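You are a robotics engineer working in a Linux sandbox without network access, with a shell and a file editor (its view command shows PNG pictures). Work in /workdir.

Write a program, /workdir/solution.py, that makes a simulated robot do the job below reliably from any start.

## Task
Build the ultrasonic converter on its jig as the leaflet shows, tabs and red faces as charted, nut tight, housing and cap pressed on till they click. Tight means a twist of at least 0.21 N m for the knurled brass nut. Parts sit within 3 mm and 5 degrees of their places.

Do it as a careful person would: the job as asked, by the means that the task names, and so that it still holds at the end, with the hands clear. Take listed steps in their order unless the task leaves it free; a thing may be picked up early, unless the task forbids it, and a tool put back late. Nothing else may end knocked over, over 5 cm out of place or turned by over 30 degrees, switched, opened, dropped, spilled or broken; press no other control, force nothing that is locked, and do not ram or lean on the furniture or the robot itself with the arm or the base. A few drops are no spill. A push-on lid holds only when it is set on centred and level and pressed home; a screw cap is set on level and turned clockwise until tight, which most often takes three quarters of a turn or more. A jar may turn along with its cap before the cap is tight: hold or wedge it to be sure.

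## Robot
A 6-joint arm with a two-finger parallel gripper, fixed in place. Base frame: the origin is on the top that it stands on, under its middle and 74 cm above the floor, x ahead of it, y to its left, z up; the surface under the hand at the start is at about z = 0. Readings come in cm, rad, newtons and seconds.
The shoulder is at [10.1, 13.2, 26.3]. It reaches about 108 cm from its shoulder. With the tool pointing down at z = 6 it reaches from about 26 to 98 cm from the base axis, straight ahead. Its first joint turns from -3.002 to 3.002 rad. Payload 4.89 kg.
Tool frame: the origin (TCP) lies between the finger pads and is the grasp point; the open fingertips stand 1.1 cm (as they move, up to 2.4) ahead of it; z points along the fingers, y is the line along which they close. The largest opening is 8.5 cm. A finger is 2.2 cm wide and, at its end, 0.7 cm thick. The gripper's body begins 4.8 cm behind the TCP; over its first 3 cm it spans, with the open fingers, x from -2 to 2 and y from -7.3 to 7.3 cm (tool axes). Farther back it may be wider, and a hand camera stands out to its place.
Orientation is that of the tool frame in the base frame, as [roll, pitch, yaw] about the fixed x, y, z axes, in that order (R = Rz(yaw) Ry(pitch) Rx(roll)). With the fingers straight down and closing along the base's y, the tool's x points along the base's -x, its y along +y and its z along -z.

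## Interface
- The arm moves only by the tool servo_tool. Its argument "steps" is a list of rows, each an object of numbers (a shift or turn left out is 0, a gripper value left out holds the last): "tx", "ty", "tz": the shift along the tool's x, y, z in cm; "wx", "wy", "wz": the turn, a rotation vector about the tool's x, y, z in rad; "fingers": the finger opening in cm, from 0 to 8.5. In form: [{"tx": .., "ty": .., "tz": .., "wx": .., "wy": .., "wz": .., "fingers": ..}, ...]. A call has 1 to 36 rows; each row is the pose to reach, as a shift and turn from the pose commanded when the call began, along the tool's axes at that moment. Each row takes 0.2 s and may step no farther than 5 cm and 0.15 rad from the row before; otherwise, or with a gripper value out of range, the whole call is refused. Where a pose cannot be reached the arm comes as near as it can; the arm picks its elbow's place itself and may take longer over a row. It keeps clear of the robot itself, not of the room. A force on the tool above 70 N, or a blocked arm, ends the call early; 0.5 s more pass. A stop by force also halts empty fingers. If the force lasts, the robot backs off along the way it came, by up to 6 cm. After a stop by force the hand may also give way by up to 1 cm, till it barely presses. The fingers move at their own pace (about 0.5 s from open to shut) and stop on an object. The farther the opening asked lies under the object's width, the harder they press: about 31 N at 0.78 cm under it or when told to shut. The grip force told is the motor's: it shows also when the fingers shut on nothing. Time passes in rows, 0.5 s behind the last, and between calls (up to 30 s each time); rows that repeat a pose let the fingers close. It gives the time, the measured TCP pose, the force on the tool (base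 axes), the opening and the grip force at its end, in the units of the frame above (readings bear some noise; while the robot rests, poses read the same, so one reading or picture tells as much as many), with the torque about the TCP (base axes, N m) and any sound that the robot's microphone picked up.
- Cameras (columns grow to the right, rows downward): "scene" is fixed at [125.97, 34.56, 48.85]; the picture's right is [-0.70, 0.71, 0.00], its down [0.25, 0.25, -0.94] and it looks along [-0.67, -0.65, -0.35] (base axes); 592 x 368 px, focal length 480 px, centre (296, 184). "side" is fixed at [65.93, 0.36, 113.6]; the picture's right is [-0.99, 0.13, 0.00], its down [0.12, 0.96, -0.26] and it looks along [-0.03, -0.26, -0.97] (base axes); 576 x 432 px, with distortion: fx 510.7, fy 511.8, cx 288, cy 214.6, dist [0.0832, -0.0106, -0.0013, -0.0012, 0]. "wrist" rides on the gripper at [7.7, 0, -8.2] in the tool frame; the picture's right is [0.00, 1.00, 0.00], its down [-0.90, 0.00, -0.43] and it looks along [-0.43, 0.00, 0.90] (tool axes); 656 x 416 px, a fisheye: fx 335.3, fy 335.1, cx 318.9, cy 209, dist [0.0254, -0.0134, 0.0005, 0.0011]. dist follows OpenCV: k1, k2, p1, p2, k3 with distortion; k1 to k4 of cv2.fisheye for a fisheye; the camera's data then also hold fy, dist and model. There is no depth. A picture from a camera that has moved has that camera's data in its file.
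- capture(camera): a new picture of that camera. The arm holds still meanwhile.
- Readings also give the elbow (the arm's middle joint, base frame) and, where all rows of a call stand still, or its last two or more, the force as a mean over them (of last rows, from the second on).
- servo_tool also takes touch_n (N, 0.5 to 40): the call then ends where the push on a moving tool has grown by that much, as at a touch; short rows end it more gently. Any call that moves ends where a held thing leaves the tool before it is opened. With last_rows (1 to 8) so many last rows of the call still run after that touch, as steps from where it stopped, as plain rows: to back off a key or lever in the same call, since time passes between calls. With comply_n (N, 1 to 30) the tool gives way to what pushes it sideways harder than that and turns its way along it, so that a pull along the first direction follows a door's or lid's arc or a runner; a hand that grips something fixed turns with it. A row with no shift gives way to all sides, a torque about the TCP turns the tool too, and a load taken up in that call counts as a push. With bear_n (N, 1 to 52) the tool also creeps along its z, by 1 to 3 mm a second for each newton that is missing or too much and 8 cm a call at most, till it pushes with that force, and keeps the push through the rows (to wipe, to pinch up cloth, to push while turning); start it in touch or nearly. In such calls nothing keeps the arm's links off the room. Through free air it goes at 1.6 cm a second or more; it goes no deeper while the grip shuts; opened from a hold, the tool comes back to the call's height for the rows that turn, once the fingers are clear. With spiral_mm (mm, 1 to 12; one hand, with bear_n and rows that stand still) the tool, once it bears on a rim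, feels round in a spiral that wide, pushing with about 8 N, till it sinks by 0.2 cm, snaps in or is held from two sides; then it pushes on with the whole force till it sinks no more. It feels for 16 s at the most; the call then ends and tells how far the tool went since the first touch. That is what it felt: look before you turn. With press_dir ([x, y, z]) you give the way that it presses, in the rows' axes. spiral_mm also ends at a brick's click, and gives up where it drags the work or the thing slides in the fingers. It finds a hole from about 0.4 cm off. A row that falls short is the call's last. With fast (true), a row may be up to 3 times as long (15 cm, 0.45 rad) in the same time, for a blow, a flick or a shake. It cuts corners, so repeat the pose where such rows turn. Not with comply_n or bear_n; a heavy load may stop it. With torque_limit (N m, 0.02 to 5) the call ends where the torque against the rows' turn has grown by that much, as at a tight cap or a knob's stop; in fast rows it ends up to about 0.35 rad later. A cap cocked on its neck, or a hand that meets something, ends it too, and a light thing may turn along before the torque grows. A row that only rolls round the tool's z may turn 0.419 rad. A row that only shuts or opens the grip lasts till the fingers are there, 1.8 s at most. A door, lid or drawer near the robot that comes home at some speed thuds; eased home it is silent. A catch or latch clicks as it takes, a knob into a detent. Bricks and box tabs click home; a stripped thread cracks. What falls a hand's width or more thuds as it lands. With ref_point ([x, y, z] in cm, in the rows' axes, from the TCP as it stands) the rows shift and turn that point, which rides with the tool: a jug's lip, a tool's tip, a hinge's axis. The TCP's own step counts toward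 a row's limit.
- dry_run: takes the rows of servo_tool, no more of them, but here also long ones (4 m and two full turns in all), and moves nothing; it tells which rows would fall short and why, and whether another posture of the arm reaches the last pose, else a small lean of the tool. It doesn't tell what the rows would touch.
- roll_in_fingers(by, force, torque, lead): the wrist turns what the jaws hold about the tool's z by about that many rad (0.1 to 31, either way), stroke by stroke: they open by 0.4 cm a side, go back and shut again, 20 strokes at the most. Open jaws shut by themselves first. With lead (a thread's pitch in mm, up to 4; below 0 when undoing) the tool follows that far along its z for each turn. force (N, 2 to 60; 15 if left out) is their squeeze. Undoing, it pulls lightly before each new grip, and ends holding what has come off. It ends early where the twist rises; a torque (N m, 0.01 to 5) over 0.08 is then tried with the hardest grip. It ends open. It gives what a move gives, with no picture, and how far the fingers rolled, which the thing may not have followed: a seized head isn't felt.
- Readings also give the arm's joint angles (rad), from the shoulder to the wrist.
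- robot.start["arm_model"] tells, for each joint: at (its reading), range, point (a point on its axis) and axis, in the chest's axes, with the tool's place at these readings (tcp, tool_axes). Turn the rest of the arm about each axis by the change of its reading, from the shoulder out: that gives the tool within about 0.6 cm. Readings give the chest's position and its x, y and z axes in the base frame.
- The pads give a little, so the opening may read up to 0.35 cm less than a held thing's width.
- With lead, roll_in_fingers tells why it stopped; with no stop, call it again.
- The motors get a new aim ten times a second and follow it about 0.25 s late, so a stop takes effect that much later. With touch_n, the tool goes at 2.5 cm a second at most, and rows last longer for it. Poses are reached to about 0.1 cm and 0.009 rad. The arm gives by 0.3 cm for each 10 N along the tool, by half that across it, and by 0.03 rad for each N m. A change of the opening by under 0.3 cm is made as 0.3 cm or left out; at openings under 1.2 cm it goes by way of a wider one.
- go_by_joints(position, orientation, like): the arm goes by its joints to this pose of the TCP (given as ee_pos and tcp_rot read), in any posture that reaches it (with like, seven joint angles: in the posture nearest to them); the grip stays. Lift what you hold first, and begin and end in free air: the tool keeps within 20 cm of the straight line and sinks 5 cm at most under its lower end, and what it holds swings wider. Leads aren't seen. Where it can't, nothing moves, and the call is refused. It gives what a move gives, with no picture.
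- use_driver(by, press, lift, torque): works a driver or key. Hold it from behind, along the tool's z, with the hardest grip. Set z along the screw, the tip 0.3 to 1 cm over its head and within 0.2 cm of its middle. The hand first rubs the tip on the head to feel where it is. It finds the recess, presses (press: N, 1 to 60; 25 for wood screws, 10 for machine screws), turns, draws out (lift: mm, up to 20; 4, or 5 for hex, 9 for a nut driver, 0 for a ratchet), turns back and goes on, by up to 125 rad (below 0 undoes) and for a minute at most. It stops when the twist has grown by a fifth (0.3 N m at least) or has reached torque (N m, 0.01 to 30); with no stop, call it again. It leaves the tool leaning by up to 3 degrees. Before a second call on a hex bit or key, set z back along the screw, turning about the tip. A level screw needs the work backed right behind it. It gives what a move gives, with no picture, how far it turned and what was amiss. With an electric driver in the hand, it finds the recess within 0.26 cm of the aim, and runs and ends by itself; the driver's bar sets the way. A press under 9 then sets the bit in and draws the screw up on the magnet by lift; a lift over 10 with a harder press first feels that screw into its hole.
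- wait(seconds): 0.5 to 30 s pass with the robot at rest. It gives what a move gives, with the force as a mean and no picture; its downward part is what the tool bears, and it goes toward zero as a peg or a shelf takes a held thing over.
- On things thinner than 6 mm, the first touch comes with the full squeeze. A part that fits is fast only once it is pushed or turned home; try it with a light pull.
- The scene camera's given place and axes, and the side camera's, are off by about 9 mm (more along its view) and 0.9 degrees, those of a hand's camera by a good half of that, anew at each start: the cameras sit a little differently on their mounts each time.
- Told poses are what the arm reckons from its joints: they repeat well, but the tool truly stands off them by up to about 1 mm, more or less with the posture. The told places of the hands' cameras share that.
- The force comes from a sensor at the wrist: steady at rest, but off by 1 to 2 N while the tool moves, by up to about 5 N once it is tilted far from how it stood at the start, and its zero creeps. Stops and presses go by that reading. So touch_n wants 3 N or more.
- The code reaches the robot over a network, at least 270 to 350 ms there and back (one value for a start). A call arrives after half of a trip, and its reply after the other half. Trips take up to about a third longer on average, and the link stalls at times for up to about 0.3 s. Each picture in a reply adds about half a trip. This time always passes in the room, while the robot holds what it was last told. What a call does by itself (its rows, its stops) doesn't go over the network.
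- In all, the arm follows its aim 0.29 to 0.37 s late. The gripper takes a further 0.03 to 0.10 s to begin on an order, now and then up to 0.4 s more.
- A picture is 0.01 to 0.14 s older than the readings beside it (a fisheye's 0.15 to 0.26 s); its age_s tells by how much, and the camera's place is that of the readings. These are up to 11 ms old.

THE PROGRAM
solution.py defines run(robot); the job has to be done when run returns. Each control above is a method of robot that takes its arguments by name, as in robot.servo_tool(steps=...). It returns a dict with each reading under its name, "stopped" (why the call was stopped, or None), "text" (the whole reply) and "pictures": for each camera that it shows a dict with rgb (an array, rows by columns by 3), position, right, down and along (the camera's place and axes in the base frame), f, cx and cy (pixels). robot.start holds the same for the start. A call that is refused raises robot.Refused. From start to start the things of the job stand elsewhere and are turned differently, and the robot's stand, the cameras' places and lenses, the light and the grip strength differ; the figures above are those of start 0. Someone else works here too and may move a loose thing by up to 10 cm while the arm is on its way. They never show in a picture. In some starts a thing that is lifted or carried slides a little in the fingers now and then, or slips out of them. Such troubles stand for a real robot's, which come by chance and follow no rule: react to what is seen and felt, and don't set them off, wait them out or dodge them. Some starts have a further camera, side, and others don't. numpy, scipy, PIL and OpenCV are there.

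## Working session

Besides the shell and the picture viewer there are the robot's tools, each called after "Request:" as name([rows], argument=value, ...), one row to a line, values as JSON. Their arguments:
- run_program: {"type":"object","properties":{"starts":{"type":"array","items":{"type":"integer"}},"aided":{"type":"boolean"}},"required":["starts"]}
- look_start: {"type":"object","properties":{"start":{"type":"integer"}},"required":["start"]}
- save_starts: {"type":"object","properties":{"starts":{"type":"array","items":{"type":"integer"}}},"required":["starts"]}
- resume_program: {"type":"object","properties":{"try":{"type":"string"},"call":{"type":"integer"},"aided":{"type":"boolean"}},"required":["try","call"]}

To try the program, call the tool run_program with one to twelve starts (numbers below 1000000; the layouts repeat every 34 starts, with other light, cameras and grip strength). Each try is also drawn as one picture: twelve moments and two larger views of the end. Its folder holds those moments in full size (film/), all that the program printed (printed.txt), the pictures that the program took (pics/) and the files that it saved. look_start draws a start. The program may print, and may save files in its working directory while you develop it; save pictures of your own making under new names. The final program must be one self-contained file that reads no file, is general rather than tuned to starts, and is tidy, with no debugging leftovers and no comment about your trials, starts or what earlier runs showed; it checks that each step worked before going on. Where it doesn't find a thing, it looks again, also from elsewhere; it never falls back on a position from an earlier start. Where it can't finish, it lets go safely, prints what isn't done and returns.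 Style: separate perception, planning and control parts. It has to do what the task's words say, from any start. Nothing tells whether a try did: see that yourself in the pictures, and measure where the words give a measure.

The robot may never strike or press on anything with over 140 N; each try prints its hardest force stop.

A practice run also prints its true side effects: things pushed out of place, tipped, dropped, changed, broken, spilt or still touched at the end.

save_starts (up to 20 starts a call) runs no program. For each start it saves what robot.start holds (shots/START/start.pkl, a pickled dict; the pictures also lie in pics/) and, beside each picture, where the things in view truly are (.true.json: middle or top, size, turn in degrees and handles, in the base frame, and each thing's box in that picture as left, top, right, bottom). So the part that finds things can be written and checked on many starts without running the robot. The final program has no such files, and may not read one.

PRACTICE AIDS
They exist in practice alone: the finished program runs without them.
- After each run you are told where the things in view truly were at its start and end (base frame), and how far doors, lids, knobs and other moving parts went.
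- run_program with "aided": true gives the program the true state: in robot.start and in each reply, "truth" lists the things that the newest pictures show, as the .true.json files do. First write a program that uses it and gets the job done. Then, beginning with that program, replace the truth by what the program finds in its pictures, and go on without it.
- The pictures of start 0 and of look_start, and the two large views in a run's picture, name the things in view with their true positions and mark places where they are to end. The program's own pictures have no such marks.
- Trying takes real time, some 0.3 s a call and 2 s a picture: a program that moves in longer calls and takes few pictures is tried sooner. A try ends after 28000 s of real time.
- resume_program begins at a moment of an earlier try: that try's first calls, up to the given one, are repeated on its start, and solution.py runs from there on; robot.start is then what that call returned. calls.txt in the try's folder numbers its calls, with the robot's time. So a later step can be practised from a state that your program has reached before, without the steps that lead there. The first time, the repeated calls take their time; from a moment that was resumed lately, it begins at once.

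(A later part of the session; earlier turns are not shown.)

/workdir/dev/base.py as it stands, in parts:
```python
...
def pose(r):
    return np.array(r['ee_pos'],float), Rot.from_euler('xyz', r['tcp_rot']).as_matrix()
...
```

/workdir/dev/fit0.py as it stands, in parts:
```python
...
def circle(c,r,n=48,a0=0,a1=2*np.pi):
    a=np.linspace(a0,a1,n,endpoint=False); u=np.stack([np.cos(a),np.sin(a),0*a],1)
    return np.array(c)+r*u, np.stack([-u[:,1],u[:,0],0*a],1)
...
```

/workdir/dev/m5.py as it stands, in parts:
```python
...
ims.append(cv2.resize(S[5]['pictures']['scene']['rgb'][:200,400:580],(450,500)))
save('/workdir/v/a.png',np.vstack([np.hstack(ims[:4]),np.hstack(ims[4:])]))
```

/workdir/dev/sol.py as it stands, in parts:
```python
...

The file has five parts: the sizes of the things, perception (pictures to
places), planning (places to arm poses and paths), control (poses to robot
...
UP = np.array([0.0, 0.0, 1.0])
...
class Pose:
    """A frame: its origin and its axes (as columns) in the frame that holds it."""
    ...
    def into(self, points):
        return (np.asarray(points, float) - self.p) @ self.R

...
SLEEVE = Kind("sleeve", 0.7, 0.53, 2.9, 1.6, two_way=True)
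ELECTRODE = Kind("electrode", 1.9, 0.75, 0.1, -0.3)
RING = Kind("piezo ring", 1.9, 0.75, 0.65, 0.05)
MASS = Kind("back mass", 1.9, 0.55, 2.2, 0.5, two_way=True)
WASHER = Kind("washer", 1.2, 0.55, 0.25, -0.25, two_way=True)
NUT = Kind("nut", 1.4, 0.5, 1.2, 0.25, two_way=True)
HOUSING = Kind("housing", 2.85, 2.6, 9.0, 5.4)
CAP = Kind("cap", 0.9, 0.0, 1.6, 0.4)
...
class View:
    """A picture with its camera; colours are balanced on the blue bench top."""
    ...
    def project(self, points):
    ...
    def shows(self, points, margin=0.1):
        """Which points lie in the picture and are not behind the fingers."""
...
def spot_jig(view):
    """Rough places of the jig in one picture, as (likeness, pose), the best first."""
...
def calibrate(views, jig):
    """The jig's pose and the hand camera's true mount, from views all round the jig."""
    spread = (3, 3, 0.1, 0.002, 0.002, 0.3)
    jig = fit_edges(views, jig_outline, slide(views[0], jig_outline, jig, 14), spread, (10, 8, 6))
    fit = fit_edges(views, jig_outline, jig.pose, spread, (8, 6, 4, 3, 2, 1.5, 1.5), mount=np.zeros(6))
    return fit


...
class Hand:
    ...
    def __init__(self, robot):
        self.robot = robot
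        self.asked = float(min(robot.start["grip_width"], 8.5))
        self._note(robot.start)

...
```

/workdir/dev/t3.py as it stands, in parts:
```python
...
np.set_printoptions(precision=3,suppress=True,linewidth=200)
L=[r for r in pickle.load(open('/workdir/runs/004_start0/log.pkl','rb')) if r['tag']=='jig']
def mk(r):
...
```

Request:
run_program(starts=[0,1,2,3,4,5,6,7,8,9,10,11], aided=true)

```text
start 0: the program ran to its end; ended at 67 s after 41 calls; force stops 0; side effects: none; picture: runs/013_start0/film.png
truly, at the start (base frame, cm): white insulating sleeve middle [64.3, -34.5, 3.5], turned 151.0 degrees; copper electrode middle [33.6, -18.4, 2.6], turned -5.0 degrees; piezo ring middle [77.7, -35.1, 2.3], turned 151.0 degrees; copper electrode middle [33.8, -24.5, 2.6], turned -161.0 degrees; piezo ring middle [74.8, -40.3, 2.3], turned 151.0 degrees; copper electrode middle [24.0, -19.5, 2.6], turned 22.0 degrees; piezo ring middle [69.5, -37.4, 2.3], turned 151.0 degrees; copper electrode middle [24.3, -25.6, 2.6], turned 179.0 degrees; piezo ring middle [72.4, -32.2, 2.3], turned 151.0 degrees; steel back mass middle [95.1, -24.7, 1.1], turned 48.0 degrees; thick washer middle [67.2, -29.3, 2.1], turned 151.0 degrees; knurled brass nut middle [96.0, -36.0, 0.6], turned -17.0 degrees; black converter housing middle [35.6, -37.4, 2.9], turned -55.0 degrees; red dust cap middle [50.0, -8.4, 0.8], turned 18.0 degrees; electrode board middle [28.9, -22.0, 1.2], turned -173.0 degrees
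truly, at the end (base frame, cm): white insulating sleeve middle [64.3, -34.5, 3.5], turned 151.0 degrees; copper electrode middle [33.6, -18.4, 2.6], turned -5.0 degrees; piezo ring middle [77.7, -35.1, 2.3], turned 151.0 degrees; copper electrode middle [33.8, -24.5, 2.6], turned -161.0 degrees; piezo ring middle [74.8, -40.3, 2.3], turned 151.0 degrees; copper electrode middle [24.0, -19.5, 2.6], turned 22.0 degrees; piezo ring middle [69.5, -37.4, 2.3], turned 151.0 degrees; copper electrode middle [24.3, -25.6, 2.6], turned 179.0 degrees; piezo ring middle [72.4, -32.2, 2.3], turned 151.0 degrees; steel back mass middle [95.1, -24.7, 1.1], turned 48.0 degrees; thick washer middle [67.2, -29.3, 2.1], turned 151.0 degrees; knurled brass nut middle [96.0, -36.0, 0.6], turned -17.0 degrees; black converter housing middle [35.6, -37.4, 2.9], turned -55.0 degrees; red dust cap middle [50.0, -8.4, 0.8], turned 18.0 degrees; electrode board middle [28.9, -22.0, 1.2], turned -173.0 degrees; stack chart middle [29.5, -60.0, 13.3], turned -178.0 degrees
jig [ 51.05 -27.55  -0.08] 179.91410191335024 [ 0.01 -0.24  0.49 -1.12  0.57 -0.1 ] 14

start 1: the program ran to its end; ended at 70 s after 41 calls; force stops 0; side effects: none; picture: runs/013_start1/film.png
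truly, at the start (base frame, cm): white insulating sleeve middle [36.8, -20.4, 3.5], turned -91.0 degrees; copper electrode middle [19.7, -53.2, 2.6], turned 56.0 degrees; piezo ring middle [31.0, -8.3, 2.3], turned -91.0 degrees; copper electrode middle [25.1, -55.9, 2.6], turned -100.0 degrees; piezo ring middle [37.0, -8.4, 2.3], turned -91.0 degrees; copper electrode middle [16.0, -62.1, 2.6], turned 83.0 degrees; piezo ring middle [36.9, -14.4, 2.3], turned -91.0 degrees; copper electrode middle [21.5, -64.8, 2.6], turned -120.0 degrees; piezo ring middle [30.9, -14.3, 2.3], turned -91.0 degrees; steel back mass middle [35.5, 3.1, 1.1], turned -129.0 degrees; thick washer middle [30.8, -20.3, 2.1], turned -91.0 degrees; knurled brass nut middle [20.9, -22.9, 0.6], turned -114.0 degrees; black converter housing middle [30.8, -80.3, 2.9], turned 6.0 degrees; red dust cap middle [35.5, -60.9, 0.8], turned 133.0 degrees; leaflet middle [55.9, -11.4, 13.3], turned -103.0 degrees; ring board middle [33.9, -14.3, 1.2], turned -91.0 degrees
truly, at the end (base frame, cm): white insulating sleeve middle [36.8, -20.4, 3.5], turned -91.0 degrees; copper electrode middle [19.7, -53.2, 2.6], turned 56.0 degrees; piezo ring middle [31.0, -8.3, 2.3], turned -91.0 degrees; copper electrode middle [25.1, -55.9, 2.6], turned -100.0 degrees; piezo ring middle [37.0, -8.4, 2.3], turned -91.0 degrees; copper electrode middle [16.0, -62.1, 2.6], turned 83.0 degrees; piezo ring middle [36.9, -14.4, 2.3], turned -91.0 degrees; copper electrode middle [21.5, -64.8, 2.6], turned -120.0 degrees; piezo ring middle [30.9, -14.3, 2.3], turned -91.0 degrees; steel back mass middle [35.5, 3.1, 1.1], turned -129.0 degrees; thick washer middle [30.8, -20.3, 2.1], turned -91.0 degrees; knurled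 brass nut middle [20.9, -22.9, 0.6], turned -114.0 degrees; black converter housing middle [30.8, -80.3, 2.9], turned 6.0 degrees; red dust cap middle [35.5, -60.9, 0.8], turned 133.0 degrees; ring board middle [33.9, -14.3, 1.2], turned -91.0 degrees; leaflet middle [55.9, -11.4, 13.3], turned -103.0 degrees
jig [ 27.6  -38.91  -0.14] -90.30392074336801 [ 0.09  0.17 -0.48 -0.39 -0.28  0.98] 14

start 2: the program crashed; ended at 111 s after 46 calls; force stops 0; side effects: none; picture: runs/013_start2/film.png
truly, at the start (base frame, cm): white insulating sleeve middle [32.2, -34.4, 3.5], turned -96.0 degrees; copper electrode middle [36.5, -67.3, 2.6], turned 68.0 degrees; piezo ring middle [27.6, -21.8, 2.3], turned -96.0 degrees; copper electrode middle [42.3, -68.9, 2.6], turned -88.0 degrees; piezo ring middle [33.5, -22.5, 2.3], turned -96.0 degrees; copper electrode middle [34.7, -76.8, 2.6], turned 95.0 degrees; piezo ring middle [32.9, -28.4, 2.3], turned -96.0 degrees; copper electrode middle [40.6, -78.3, 2.6], turned -108.0 degrees; piezo ring middle [26.9, -27.7, 2.3], turned -96.0 degrees; steel back mass middle [32.5, -10.7, 1.1], turned -50.0 degrees; thick washer middle [26.2, -33.7, 2.1], turned -96.0 degrees; knurled brass nut middle [11.6, -40.0, 0.6], turned -88.0 degrees; black converter housing middle [30.4, -88.9, 2.9], turned -21.0 degrees; red dust cap middle [40.9, -86.0, 0.8], turned -23.0 degrees
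truly, at the end (base frame, cm): white insulating sleeve middle [32.2, -34.4, 3.5], turned -96.0 degrees; copper electrode middle [36.5, -67.3, 2.6], turned 68.0 degrees; piezo ring middle [27.6, -21.8, 2.3], turned -96.0 degrees; copper electrode middle [42.3, -68.9, 2.6], turned -88.0 degrees; piezo ring middle [33.5, -22.5, 2.3], turned -96.0 degrees; copper electrode middle [34.7, -76.8, 2.6], turned 95.0 degrees; piezo ring middle [32.9, -28.4, 2.3], turned -96.0 degrees; copper electrode middle [40.6, -78.3, 2.6], turned -108.0 degrees; piezo ring middle [26.9, -27.7, 2.3], turned -96.0 degrees; steel back mass middle [32.5, -10.7, 1.1], turned -50.0 degrees; thick washer middle [26.2, -33.7, 2.1], turned -96.0 degrees; knurled brass nut middle [11.6, -40.0, 0.6], turned -88.0 degrees; black converter housing middle [30.4, -88.9, 2.9], turned -21.0 degrees; red dust cap middle [40.9, -86.0, 0.8], turned -23.0 degrees
Traceback (most recent call last):
  File "solution.py", line 1074, in run
    R.tag='jig'; s.find_jig(); J=s.bench.jig; print('jig',J.p,np.degrees(J.yaw),s.mount*[1,1,1,100,100,100],len(R.log))
                 ~~~~~~~~~~^^
  File "solution.py", line 1031, in find_jig
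    raise Trouble("the jig was not found")
<run_path>.Trouble: the jig was not found

start 3: the program ran to its end; ended at 72 s after 41 calls; force stops 0; side effects: none; picture: runs/013_start3/film.png
truly, at the start (base frame, cm): white insulating sleeve middle [66.2, -28.3, 3.5], turned 169.0 degrees; copper electrode middle [32.9, -23.2, 2.6], turned -21.0 degrees; piezo ring middle [79.1, -24.7, 2.3], turned 169.0 degrees; copper electrode middle [31.5, -29.1, 2.6], turned -177.0 degrees; piezo ring middle [78.0, -30.6, 2.3], turned 169.0 degrees; copper electrode middle [23.5, -21.6, 2.6], turned 6.0 degrees; piezo ring middle [72.1, -29.4, 2.3], turned 169.0 degrees; copper electrode middle [22.1, -27.5, 2.6], turned 163.0 degrees; piezo ring middle [73.2, -23.6, 2.3], turned 169.0 degrees; steel back mass middle [90.2, -36.4, 1.1], turned -24.0 degrees; thick washer middle [67.3, -22.4, 2.1], turned 169.0 degrees; knurled brass nut middle [72.2, -41.6, 0.6], turned -67.0 degrees; black converter housing middle [10.7, -34.5, 2.9], turned 99.0 degrees; red dust cap middle [2.5, -26.3, 0.8], turned 11.0 degrees; electrode board middle [27.5, -25.4, 1.2], turned 171.0 degrees
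truly, at the end (base frame, cm): white insulating sleeve middle [66.2, -28.3, 3.5], turned 169.0 degrees; copper electrode middle [32.9, -23.2, 2.6], turned -21.0 degrees; piezo ring middle [79.1, -24.7, 2.3], turned 169.0 degrees; copper electrode middle [31.5, -29.1, 2.6], turned -177.0 degrees; piezo ring middle [78.0, -30.6, 2.3], turned 169.0 degrees; copper electrode middle [23.5, -21.6, 2.6], turned 6.0 degrees; piezo ring middle [72.1, -29.4, 2.3], turned 169.0 degrees; copper electrode middle [22.1, -27.5, 2.6], turned 163.0 degrees; piezo ring middle [73.2, -23.6, 2.3], turned 169.0 degrees; steel back mass middle [90.2, -36.4, 1.1], turned -24.0 degrees; thick washer middle [67.3, -22.4, 2.1], turned 169.0 degrees; knurled brass nut middle [72.2, -41.6, 0.6], turned -67.0 degrees; black converter housing middle [10.7, -34.5, 2.9], turned 99.0 degrees; red dust cap middle [2.5, -26.3, 0.8], turned 11.0 degrees; electrode board middle [27.5, -25.4, 1.2], turned 171.0 degrees; stack chart middle [27.6, -59.7, 13.3], turned -177.0 degrees
jig [ 51.11 -27.64  -0.23] 179.68599775375662 [-0.1   0.05  0.   -0.59 -0.72  1.33] 14

start 4: the program ran to its end; ended at 79 s after 43 calls; force stops 0; side effects: none; picture: runs/013_start4/film.png
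truly, at the start (base frame, cm): white insulating sleeve middle [30.8, -35.5, 3.5], turned -86.0 degrees; copper electrode middle [30.9, -69.4, 2.6], turned 56.0 degrees; piezo ring middle [24.1, -23.9, 2.3], turned -86.0 degrees; copper electrode middle [36.3, -72.1, 2.6], turned -100.0 degrees; piezo ring middle [30.1, -23.5, 2.3], turned -86.0 degrees; copper electrode middle [27.2, -78.2, 2.6], turned 83.0 degrees; piezo ring middle [30.5, -29.5, 2.3], turned -86.0 degrees; copper electrode middle [32.6, -81.0, 2.6], turned -120.0 degrees; piezo ring middle [24.5, -29.9, 2.3], turned -86.0 degrees; steel back mass middle [39.3, -34.9, 1.1], turned 21.0 degrees; thick washer middle [24.9, -35.8, 2.1], turned -86.0 degrees; knurled brass nut middle [28.4, -10.8, 0.6], turned -134.0 degrees; black converter housing middle [13.9, -79.1, 2.9], turned -120.0 degrees; red dust cap middle [17.5, -64.5, 0.8], turned 149.0 degrees
truly, at the end (base frame, cm): white insulating sleeve middle [30.8, -35.5, 3.5], turned -86.0 degrees; copper electrode middle [30.9, -69.4, 2.6], turned 56.0 degrees; piezo ring middle [24.1, -23.9, 2.3], turned -86.0 degrees; copper electrode middle [36.3, -72.1, 2.6], turned -100.0 degrees; piezo ring middle [30.1, -23.5, 2.3], turned -86.0 degrees; copper electrode middle [27.2, -78.2, 2.6], turned 83.0 degrees; piezo ring middle [30.5, -29.5, 2.3], turned -86.0 degrees; copper electrode middle [32.6, -81.0, 2.6], turned -120.0 degrees; piezo ring middle [24.5, -29.9, 2.3], turned -86.0 degrees; steel back mass middle [39.3, -34.9, 1.1], turned 21.0 degrees; thick washer middle [24.9, -35.8, 2.1], turned -86.0 degrees; knurled brass nut middle [28.4, -10.8, 0.6], turned -134.0 degrees; black converter housing middle [13.9, -79.1, 2.9],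 turned -120.0 degrees; red dust cap middle [17.5, -64.5, 0.8], turned 149.0 degrees; ring board middle [27.5, -29.7, 1.2], turned -86.0 degrees; leaflet middle [56.6, -34.9, 13.3], turned -95.0 degrees
jig [ 27.48 -53.9   -0.04] -90.28667371766774 [ 0.13 -0.05  1.13 -0.52 -0.86  0.25] 16

start 5: the program ran to its end; ended at 124 s after 67 calls; force stops 0; side effects: none; picture: runs/013_start5/film.png
truly, at the start (base frame, cm): white insulating sleeve middle [64.8, -32.2, 3.5], turned 150.0 degrees; copper electrode middle [30.0, -26.0, 2.6], turned -23.0 degrees; piezo ring middle [78.2, -33.0, 2.3], turned 150.0 degrees; copper electrode middle [28.4, -31.8, 2.6], turned -179.0 degrees; piezo ring middle [75.2, -38.2, 2.3], turned 150.0 degrees; copper electrode middle [20.6, -24.1, 2.6], turned 4.0 degrees; piezo ring middle [70.0, -35.2, 2.3], turned 150.0 degrees; copper electrode middle [18.9, -29.9, 2.6], turned 161.0 degrees; piezo ring middle [73.0, -30.0, 2.3], turned 150.0 degrees; steel back mass middle [92.7, -20.9, 1.1], turned 3.0 degrees; thick washer middle [67.9, -27.0, 2.1], turned 150.0 degrees; knurled brass nut middle [92.9, -30.5, 0.6], turned 34.0 degrees; black converter housing middle [30.4, -43.8, 2.9], turned 163.0 degrees; red dust cap middle [39.7, -32.6, 0.8], turned -26.0 degrees; stack chart middle [27.9, -60.3, 13.3], turned 179.0 degrees; electrode board middle [24.5, -28.0, 1.2], turned 169.0 degrees
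truly, at the end (base frame, cm): white insulating sleeve middle [64.8, -32.2, 3.5], turned 150.0 degrees; copper electrode middle [30.0, -26.0, 2.6], turned -23.0 degrees; piezo ring middle [78.2, -33.0, 2.3], turned 150.0 degrees; copper electrode middle [28.4, -31.8, 2.6], turned -179.0 degrees; piezo ring middle [75.2, -38.2, 2.3], turned 150.0 degrees; copper electrode middle [20.6, -24.1, 2.6], turned 4.0 degrees; piezo ring middle [70.0, -35.2, 2.3], turned 150.0 degrees; copper electrode middle [18.9, -29.9, 2.6], turned 161.0 degrees; piezo ring middle [73.0, -30.0, 2.3], turned 150.0 degrees; steel back mass middle [92.7, -20.9, 1.1], turned 3.0 degrees; thick washer middle [67.9, -27.0, 2.1], turned 150.0 degrees; knurled brass nut middle [92.9, -30.5, 0.6], turned 34.0 degrees; black converter housing middle [30.4, -43.8, 2.9], turned 163.0 degrees; red dust cap middle [39.7, -32.6, 0.8], turned -26.0 degrees; electrode board middle [24.5, -28.0, 1.2], turned 169.0 degrees; stack chart middle [27.9, -60.3, 13.3], turned 179.0 degrees
jig [ 50.79 -27.46  -1.22] 176.59089277196895 [ 0.61 -0.6   0.86 -2.33 -3.69  5.14] 40

start 6: the program ran to its end; ended at 67 s after 41 calls; force stops 0; side effects: none; picture: runs/013_start6/film.png
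truly, at the start (base frame, cm): white insulating sleeve middle [27.7, -30.2, 3.5], turned -101.0 degrees; copper electrode middle [25.9, -69.7, 2.6], turned 81.0 degrees; piezo ring middle [24.1, -17.3, 2.3], turned -101.0 degrees; copper electrode middle [31.9, -69.9, 2.6], turned -75.0 degrees; piezo ring middle [30.0, -18.4, 2.3], turned -101.0 degrees; copper electrode middle [26.2, -79.3, 2.6], turned 108.0 degrees; piezo ring middle [28.8, -24.3, 2.3], turned -101.0 degrees; copper electrode middle [32.3, -79.5, 2.6], turned -95.0 degrees; piezo ring middle [22.9, -23.2, 2.3], turned -101.0 degrees; steel back mass middle [16.8, -49.9, 1.1], turned -141.0 degrees; thick washer middle [21.8, -29.1, 2.1], turned -101.0 degrees; knurled brass nut middle [36.5, -7.0, 0.6], turned 109.0 degrees; black converter housing middle [42.5, -81.8, 2.9], turned -121.0 degrees; red dust cap middle [9.0, -67.2, 0.8], turned 32.0 degrees
truly, at the end (base frame, cm): white insulating sleeve middle [27.7, -30.2, 3.5], turned -101.0 degrees; copper electrode middle [25.9, -69.7, 2.6], turned 81.0 degrees; piezo ring middle [24.1, -17.3, 2.3], turned -101.0 degrees; copper electrode middle [31.9, -69.9, 2.6], turned -75.0 degrees; piezo ring middle [30.0, -18.4, 2.3], turned -101.0 degrees; copper electrode middle [26.2, -79.3, 2.6], turned 108.0 degrees; piezo ring middle [28.8, -24.3, 2.3], turned -101.0 degrees; copper electrode middle [32.3, -79.5, 2.6], turned -95.0 degrees; piezo ring middle [22.9, -23.2, 2.3], turned -101.0 degrees; steel back mass middle [16.8, -49.9, 1.1], turned -141.0 degrees; thick washer middle [21.8, -29.1, 2.1], turned -101.0 degrees; knurled brass nut middle [36.5, -7.0, 0.6], turned 109.0 degrees; black converter housing middle [42.5, -81.8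, 2.9], turned -121.0 degrees; red dust cap middle [9.0, -67.2, 0.8], turned 32.0 degrees; leaflet middle [55.0, -20.8, 13.3], turned -90.0 degrees; ring board middle [25.9, -23.7, 1.2], turned -101.0 degrees
jig [ 27.44 -49.1   -0.14] -89.51084152473459 [ 0.05  0.12  0.58  0.23  0.85 -0.69] 14

start 7: the program ran to its end; ended at 90 s after 50 calls; force stops 0; side effects: none; picture: runs/013_start7/film.png
truly, at the start (base frame, cm): white insulating sleeve middle [4.8, 38.3, 3.5], turned 33.0 degrees; copper electrode middle [33.8, 61.7, 2.6], turned -162.0 degrees; piezo ring middle [-2.0, 26.8, 2.3], turned 33.0 degrees; copper electrode middle [31.2, 67.1, 2.6], turned 42.0 degrees; piezo ring middle [-5.3, 31.8, 2.3], turned 33.0 degrees; copper electrode middle [42.2, 66.3, 2.6], turned -135.0 degrees; piezo ring middle [-0.2, 35.1, 2.3], turned 33.0 degrees; copper electrode middle [39.6, 71.8, 2.6], turned 22.0 degrees; piezo ring middle [3.0, 30.1, 2.3], turned 33.0 degrees; steel back mass middle [-0.3, 59.5, 1.1], turned -39.0 degrees; thick washer middle [8.1, 33.3, 2.1], turned 33.0 degrees; knurled brass nut middle [25.0, 49.9, 0.6], turned -70.0 degrees; black converter housing middle [52.2, 59.8, 2.9], turned -155.0 degrees; red dust cap middle [41.5, 85.3, 0.8], turned -88.0 degrees; leaflet middle [-24.7, 45.9, 13.3], turned 51.0 degrees; ring board middle [1.4, 32.6, 1.2], turned 33.0 degrees
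truly, at the end (base frame, cm): white insulating sleeve middle [4.8, 38.3, 3.5], turned 33.0 degrees; copper electrode middle [33.8, 61.7, 2.6], turned -162.0 degrees; piezo ring middle [-2.0, 26.8, 2.3], turned 33.0 degrees; copper electrode middle [31.2, 67.1, 2.6], turned 42.0 degrees; piezo ring middle [-5.3, 31.8, 2.3], turned 33.0 degrees; copper electrode middle [42.2, 66.3, 2.6], turned -135.0 degrees; piezo ring middle [-0.2, 35.1, 2.3], turned 33.0 degrees; copper electrode middle [39.6, 71.8, 2.6], turned 22.0 degrees; piezo ring middle [3.0, 30.1, 2.3], turned 33.0 degrees; steel back mass middle [-0.3, 59.5, 1.1], turned -39.0 degrees; thick washer middle [8.1, 33.3, 2.1], turned 33.0 degrees; knurled brass nut middle [25.0, 49.9, 0.6], turned -70.0 degrees; black converter housing middle [52.2, 59.8, 2.9], turned -155.0 degrees; red dust cap middle [41.5, 85.3, 0.8], turned -88.0 degrees; ring board middle [1.4, 32.6, 1.2], turned 33.0 degrees; leaflet middle [-24.7, 45.9, 13.3], turned 51.0 degrees
jig [15.39 54.2  -1.06] 46.19575083174169 [-0.37  0.07  0.14 -0.14  3.56 -1.98] 21
no view 38

start 8: the program ran to its end; ended at 81 s after 43 calls; force stops 0; side effects: none; picture: runs/013_start8/film.png
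truly, at the start (base frame, cm): white insulating sleeve middle [27.9, -37.5, 3.5], turned -71.0 degrees; copper electrode middle [12.0, -72.7, 2.6], turned 110.0 degrees; piezo ring middle [18.4, -28.1, 2.3], turned -71.0 degrees; copper electrode middle [17.3, -69.9, 2.6], turned -46.0 degrees; piezo ring middle [24.1, -26.2, 2.3], turned -71.0 degrees; copper electrode middle [16.9, -80.9, 2.6], turned 137.0 degrees; piezo ring middle [26.0, -31.9, 2.3], turned -71.0 degrees; copper electrode middle [22.3, -78.1, 2.6], turned -66.0 degrees; piezo ring middle [20.3, -33.8, 2.3], turned -71.0 degrees; steel back mass middle [35.4, -14.6, 1.1], turned 39.0 degrees; thick washer middle [22.3, -39.5, 2.1], turned -71.0 degrees; knurled brass nut middle [-1.1, -24.6, 0.6], turned 25.0 degrees; black converter housing middle [16.5, -93.1, 2.9], turned 22.0 degrees; red dust cap middle [-1.9, -84.5, 0.8], turned -136.0 degrees; electrode board middle [17.1, -75.4, 1.2], turned -58.0 degrees
truly, at the end (base frame, cm): white insulating sleeve middle [27.9, -37.5, 3.5], turned -71.0 degrees; copper electrode middle [12.0, -72.7, 2.6], turned 110.0 degrees; piezo ring middle [18.4, -28.1, 2.3], turned -71.0 degrees; copper electrode middle [17.3, -69.9, 2.6], turned -46.0 degrees; piezo ring middle [24.1, -26.2, 2.3], turned -71.0 degrees; copper electrode middle [16.9, -80.9, 2.6], turned 137.0 degrees; piezo ring middle [26.0, -31.9, 2.3], turned -71.0 degrees; copper electrode middle [22.3, -78.1, 2.6], turned -66.0 degrees; piezo ring middle [20.3, -33.8, 2.3], turned -71.0 degrees; steel back mass middle [35.4, -14.6, 1.1], turned 39.0 degrees; thick washer middle [22.3, -39.5, 2.1], turned -71.0 degrees; knurled brass nut middle [-1.1, -24.6, 0.6], turned 25.0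 degrees; black converter housing middle [16.5, -93.1, 2.9], turned 22.0 degrees; red dust cap middle [-1.9, -84.5, 0.8], turned -136.0 degrees; ring board middle [23.2, -32.8, 1.2], turned -71.0 degrees; leaflet middle [50.8, -28.6, 13.3], turned -90.0 degrees
jig [ 17.44 -53.93  -0.07] -89.33862605672356 [ 0.19  0.23 -0.11  0.22  0.18 -1.25] 16

start 9: the program ran to its end; ended at 75 s after 41 calls; force stops 0; side effects: none; picture: runs/013_start9/film.png
truly, at the start (base frame, cm): white insulating sleeve middle [27.2, -35.1, 3.5], turned -74.0 degrees; copper electrode middle [29.3, -75.8, 2.6], turned 118.0 degrees; piezo ring middle [18.0, -25.3, 2.3], turned -74.0 degrees; copper electrode middle [34.2, -72.4, 2.6], turned -38.0 degrees; piezo ring middle [23.8, -23.6, 2.3], turned -74.0 degrees; copper electrode middle [35.4, -83.3, 2.6], turned 145.0 degrees; piezo ring middle [25.5, -29.4, 2.3], turned -74.0 degrees; copper electrode middle [40.3, -79.8, 2.6], turned -58.0 degrees; piezo ring middle [19.7, -31.1, 2.3], turned -74.0 degrees; steel back mass middle [35.5, -8.1, 1.1], turned -79.0 degrees; thick washer middle [21.4, -36.8, 2.1], turned -74.0 degrees; knurled brass nut middle [36.8, -21.4, 0.6], turned 57.0 degrees; black converter housing middle [28.2, -98.9, 2.9], turned 99.0 degrees; red dust cap middle [7.9, -84.6, 0.8], turned -124.0 degrees; leaflet middle [54.0, -31.2, 13.3], turned -99.0 degrees
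truly, at the end (base frame, cm): white insulating sleeve middle [27.2, -35.1, 3.5], turned -74.0 degrees; copper electrode middle [29.3, -75.8, 2.6], turned 118.0 degrees; piezo ring middle [18.0, -25.3, 2.3], turned -74.0 degrees; copper electrode middle [34.2, -72.4, 2.6], turned -38.0 degrees; piezo ring middle [23.8, -23.6, 2.3], turned -74.0 degrees; copper electrode middle [35.4, -83.3, 2.6], turned 145.0 degrees; piezo ring middle [25.5, -29.4, 2.3], turned -74.0 degrees; copper electrode middle [40.3, -79.8, 2.6], turned -58.0 degrees; piezo ring middle [19.7, -31.1, 2.3], turned -74.0 degrees; steel back mass middle [35.5, -8.1, 1.1], turned -79.0 degrees; thick washer middle [21.4, -36.8, 2.1], turned -74.0 degrees; knurled brass nut middle [36.8, -21.4, 0.6], turned 57.0 degrees; black converter housing middle [28.2, -98.9, 2.9], turned 99.0 degrees; red dust cap middle [7.9, -84.6, 0.8], turned -124.0 degrees; leaflet middle [54.0, -31.2, 13.3], turned -99.0 degrees; ring board middle [22.6, -30.2, 1.2], turned -74.0 degrees
jig [ 27.37 -53.9   -0.06] -90.0833683079338 [0.12 0.15 0.55 0.49 0.63 0.21] 14

start 10: the program ran to its end; ended at 75 s after 41 calls; force stops 0; side effects: none; picture: runs/013_start10/film.png
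truly, at the start (base frame, cm): white insulating sleeve middle [30.3, -33.5, 3.5], turned -99.0 degrees; copper electrode middle [26.6, -68.0, 2.6], turned 93.0 degrees; piezo ring middle [26.3, -20.7, 2.3], turned -99.0 degrees; copper electrode middle [32.5, -66.9, 2.6], turned -63.0 degrees; piezo ring middle [32.2, -21.7, 2.3], turned -99.0 degrees; copper electrode middle [28.9, -77.3, 2.6], turned 120.0 degrees; piezo ring middle [31.2, -27.6, 2.3], turned -99.0 degrees; copper electrode middle [34.9, -76.2, 2.6], turned -83.0 degrees; piezo ring middle [25.3, -26.6, 2.3], turned -99.0 degrees; steel back mass middle [46.0, -22.5, 1.1], turned -174.0 degrees; thick washer middle [24.4, -32.5, 2.1], turned -99.0 degrees; knurled brass nut middle [37.9, -13.0, 0.6], turned 42.0 degrees; black converter housing middle [5.0, -74.2, 2.9], turned 131.0 degrees; red dust cap middle [43.5, -64.5, 0.8], turned -9.0 degrees; leaflet middle [60.3, -28.2, 13.3], turned -92.0 degrees; ring board middle [28.3, -27.1, 1.2], turned -99.0 degrees
truly, at the end (base frame, cm): white insulating sleeve middle [30.3, -33.5, 3.5], turned -99.0 degrees; copper electrode middle [26.6, -68.0, 2.6], turned 93.0 degrees; piezo ring middle [26.3, -20.7, 2.3], turned -99.0 degrees; copper electrode middle [32.5, -66.9, 2.6], turned -63.0 degrees; piezo ring middle [32.2, -21.7, 2.3], turned -99.0 degrees; copper electrode middle [28.9, -77.3, 2.6], turned 120.0 degrees; piezo ring middle [31.2, -27.6, 2.3], turned -99.0 degrees; copper electrode middle [34.9, -76.2, 2.6], turned -83.0 degrees; piezo ring middle [25.3, -26.6, 2.3], turned -99.0 degrees; steel back mass middle [46.0, -22.5, 1.1], turned -174.0 degrees; thick washer middle [24.4, -32.5, 2.1], turned -99.0 degrees; knurled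 brass nut middle [37.9, -13.0, 0.6], turned 42.0 degrees; black converter housing middle [5.0, -74.2, 2.9], turned 131.0 degrees; red dust cap middle [43.5, -64.5, 0.8], turned -9.0 degrees; ring board middle [28.3, -27.1, 1.2], turned -99.0 degrees; leaflet middle [60.3, -28.2, 13.3], turned -92.0 degrees
jig [ 27.6  -48.94   0.17] -89.82307804039864 [-0.27 -0.57 -0.31 -0.77  0.2  -1.1 ] 14

start 11: the program ran to its end; ended at 68 s after 41 calls; force stops 0; side effects: none; picture: runs/013_start11/film.png
truly, at the start (base frame, cm): white insulating sleeve middle [76.4, 25.4, 3.5], turned -112.0 degrees; copper electrode middle [45.7, 0.9, 2.6], turned 39.0 degrees; piezo ring middle [75.3, 38.8, 2.3], turned -112.0 degrees; copper electrode middle [50.1, -3.2, 2.6], turned -117.0 degrees; piezo ring middle [80.9, 36.6, 2.3], turned -112.0 degrees; copper electrode middle [39.6, -6.5, 2.6], turned 66.0 degrees; piezo ring middle [78.7, 31.0, 2.3], turned -112.0 degrees; copper electrode middle [44.0, -10.7, 2.6], turned -137.0 degrees; piezo ring middle [73.1, 33.3, 2.3], turned -112.0 degrees; steel back mass middle [72.8, 14.0, 1.1], turned -48.0 degrees; thick washer middle [70.9, 27.7, 2.1], turned -112.0 degrees; knurled brass nut middle [52.5, 34.6, 0.6], turned -100.0 degrees; black converter housing middle [34.4, -20.2, 2.9], turned -162.0 degrees; red dust cap middle [29.1, 9.3, 0.8], turned 117.0 degrees
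truly, at the end (base frame, cm): white insulating sleeve middle [76.4, 25.4, 3.5], turned -112.0 degrees; copper electrode middle [45.7, 0.9, 2.6], turned 39.0 degrees; piezo ring middle [75.3, 38.8, 2.3], turned -112.0 degrees; copper electrode middle [50.1, -3.2, 2.6], turned -117.0 degrees; piezo ring middle [80.9, 36.6, 2.3], turned -112.0 degrees; copper electrode middle [39.6, -6.5, 2.6], turned 66.0 degrees; piezo ring middle [78.7, 31.0, 2.3], turned -112.0 degrees; copper electrode middle [44.0, -10.7, 2.6], turned -137.0 degrees; piezo ring middle [73.1, 33.3, 2.3], turned -112.0 degrees; steel back mass middle [72.8, 14.0, 1.1], turned -48.0 degrees; thick washer middle [70.9, 27.7, 2.1], turned -112.0 degrees; knurled brass nut middle [52.5, 34.6, 0.6], turned -100.0 degrees; black converter housing middle [34.4, -20.2, 2.9], turned -162.0 degrees; red dust cap middle [29.1, 9.3, 0.8], turned 117.0 degrees; stack chart middle [57.6, -24.9, 13.3], turned -134.0 degrees; electrode board middle [44.9, -4.9, 1.2], turned -129.0 degrees
jig [55.47 16.57  0.19] -135.19120366336833 [-0.02 -0.12  1.   -0.48 -0.46  0.43] 14
```

```bash
cd /workdir; for d in $(ls -d runs/* | tail -12); do echo $d $(cat $d/printed.txt | tail -5 | cut -c1-200); done; du -sh runs; df -h /workdir | tail -1
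```

```text
runs/013_start0 jig [ 51.05 -27.55 -0.08] 179.91410191335024 [ 0.01 -0.24 0.49 -1.12 0.57 -0.1 ] 14
runs/013_start1 jig [ 27.6 -38.91 -0.14] -90.30392074336801 [ 0.09 0.17 -0.48 -0.39 -0.28 0.98] 14
runs/013_start10 jig [ 27.6 -48.94 0.17] -89.82307804039864 [-0.27 -0.57 -0.31 -0.77 0.2 -1.1 ] 14
runs/013_start11 jig [55.47 16.57 0.19] -135.19120366336833 [-0.02 -0.12 1. -0.48 -0.46 0.43] 14
runs/013_start2 R.tag='jig'; s.find_jig(); J=s.bench.jig; print('jig',J.p,np.degrees(J.yaw),s.mount*[1,1,1,100,100,100],len(R.log)) ~~~~~~~~~~^^ File "solution.py", line 1031, in find_jig raise Trouble("the jig was not found") <run_path>.Trouble: the jig was not found
runs/013_start3 jig [ 51.11 -27.64 -0.23] 179.68599775375662 [-0.1 0.05 0. -0.59 -0.72 1.33] 14
runs/013_start4 jig [ 27.48 -53.9 -0.04] -90.28667371766774 [ 0.13 -0.05 1.13 -0.52 -0.86 0.25] 16
runs/013_start5 jig [ 50.79 -27.46 -1.22] 176.59089277196895 [ 0.61 -0.6 0.86 -2.33 -3.69 5.14] 40
runs/013_start6 jig [ 27.44 -49.1 -0.14] -89.51084152473459 [ 0.05 0.12 0.58 0.23 0.85 -0.69] 14
runs/013_start7 jig [15.39 54.2 -1.06] 46.19575083174169 [-0.37 0.07 0.14 -0.14 3.56 -1.98] 21 no view 38
runs/013_start8 jig [ 17.44 -53.93 -0.07] -89.33862605672356 [ 0.19 0.23 -0.11 0.22 0.18 -1.25] 16
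runs/013_start9 jig [ 27.37 -53.9 -0.06] -90.0833683079338 [0.12 0.15 0.55 0.49 0.63 0.21] 14
720M	runs
/dev/vda        252G  2.3G   79G   3% /
```

```bash
cd /workdir/dev; cat > lib.py <<'EOF'
from sol import *
import pickle,time,glob,os,sys
np.set_printoptions(precision=2,suppress=True,linewidth=200)
KINDS={'white insulating sleeve':SLEEVE,'copper electrode':ELECTRODE,'piezo ring':RING,'steel back mass':MASS,'thick washer':WASHER,'knurled brass nut':NUT,'black converter housing':HOUSING,'red dust cap':CAP}
def load(d): return pickle.load(open((d if d[0]=='/' else '/workdir/runs/'+d)+'/log.pkl','rb'))
def views(L,tag=None,mount=None):
    out=[]; s=L[0][2]
    for i,(n,k,d,t) in enumerate(L):
        if 'ee_pos' in d: s=d
        if n=='capture' and 'wrist' in d['pictures'] and (tag is None or t.startswith(tag)):
            v=View(d['pictures']['wrist'],mount,Pose(np.array(s['ee_pos']),Rotation.from_euler('xyz',s['tcp_rot']).as_matrix()),s['grip_width'])
            v.truth=d.get('truth',[]); v.tag=t; v.index=i; v.raw=d['pictures']['wrist']['rgb']; out.append(v)
    return out
def canvas(v,sc=1): return cv2.resize(np.clip(v.image,0,255).astype(np.uint8),None,fx=sc,fy=sc,interpolation=cv2.INTER_CUBIC)
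def dots(im,v,P,sc=1,col=(255,255,0),r=10):
    for u in v.project(P): cv2.circle(im,tuple(np.round(((np.clip(u,-99,999)+.5)*sc-.5)*16).astype(int)),r,col,-1,cv2.LINE_AA,4)
    return im
def draw(im,v,outline,pose,sc=1,col=(255,255,0)):
    P=pose.out(outline(pose.into(v.pose.p))[:,:3]); return dots(im,v,P[v.shows(P)],sc,col)
def crop(im,v,p,half,sc=1):
    u=(v.project(np.array(p,float))*sc).astype(int); h=int(half*sc); im=np.pad(im,((h,h),(h,h),(0,0))); u=np.clip(u,0,[im.shape[1]-2*h,im.shape[0]-2*h]); return np.ascontiguousarray(im[u[1]:u[1]+2*h,u[0]:u[0]+2*h])
def text(im,s): cv2.putText(im,s,(3,12),0,.42,(255,255,0)); return im
def sheet(ims,cols,out='/workdir/v/a.png'):
    h=max(i.shape[0] for i in ims); w=max(i.shape[1] for i in ims)
    ims=[np.pad(i,((0,h-i.shape[0]),(0,w-i.shape[1]),(0,0))) for i in ims]
    while len(ims)%cols: ims.append(ims[0]*0)
    cv2.imwrite(out,np.vstack([np.hstack(ims[i:i+cols]) for i in range(0,len(ims),cols)])[...,::-1])
EOF
cat > t4.py <<'EOF'
from lib import *
ims=[]
for s in (2,5,7):
    V=views(load(f'013_start{s}'),'jig')
    print(s,[[(round(a,2),b.p[:2].round(1).tolist(),round(np.degrees(b.yaw))) for a,b in spot_jig(v)[:1]] for v in V[:7]])
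    V=V[1:6]
    j=max([x for v in V[:3] for x in spot_jig(v)[:1]],key=lambda s:s[0])[1]
    f=calibrate(V,j); print(f.support,f.mount,f.pose.p)
    ims+=[crop(draw(canvas(v),v,jig_outline,f.pose),v,j.p+3*UP,150) for v in V]
sheet(ims,5)
EOF
python t4.py
```

```text
2 [[(0.93, [28.2, -49.1], -91)], [(0.93, [27.3, -48.3], -89)], [(0.93, [27.2, -49.5], -90)], [(0.93, [27.4, -49.5], -90)], [(0.93, [28.0, -49.3], -90)], [(0.89, [27.8, -48.6], -89)], [(0.93, [28.1, -49.1], -91)]]
0.45985353963794096 [ 0.5   0.01  0.12  0.01 -0.03 -0.04] [ 27.54 -48.92   0.03]
5 [[(0.93, [50.1, -26.8], -179)], [(0.93, [50.4, -27.0], -178)], [(0.9, [50.4, -27.7], -180)], [(0.93, [51.1, -27.9], 180)], [(0.92, [51.3, -26.8], -180)], [(0.88, [51.1, -26.9], 179)], [(0.93, [50.2, -26.8], -179)]]
0.4601921395573378 [-0.38 -0.59  0.31 -0.03  0.03 -0.07] [ 50.88 -27.16  -0.71]
7 [[], [], [(0.92, [16.1, 53.0], 44)], [(0.91, [15.6, 54.7], 45)], [(0.87, [14.8, 54.0], 44)], [(0.93, [14.7, 53.8], 46)], [(0.92, [15.4, 53.5], 44)]]
0.37348140143001407 [-0.04  0.57 -0.38  0.01  0.   -0.01] [15.69 52.91 -0.25]
```

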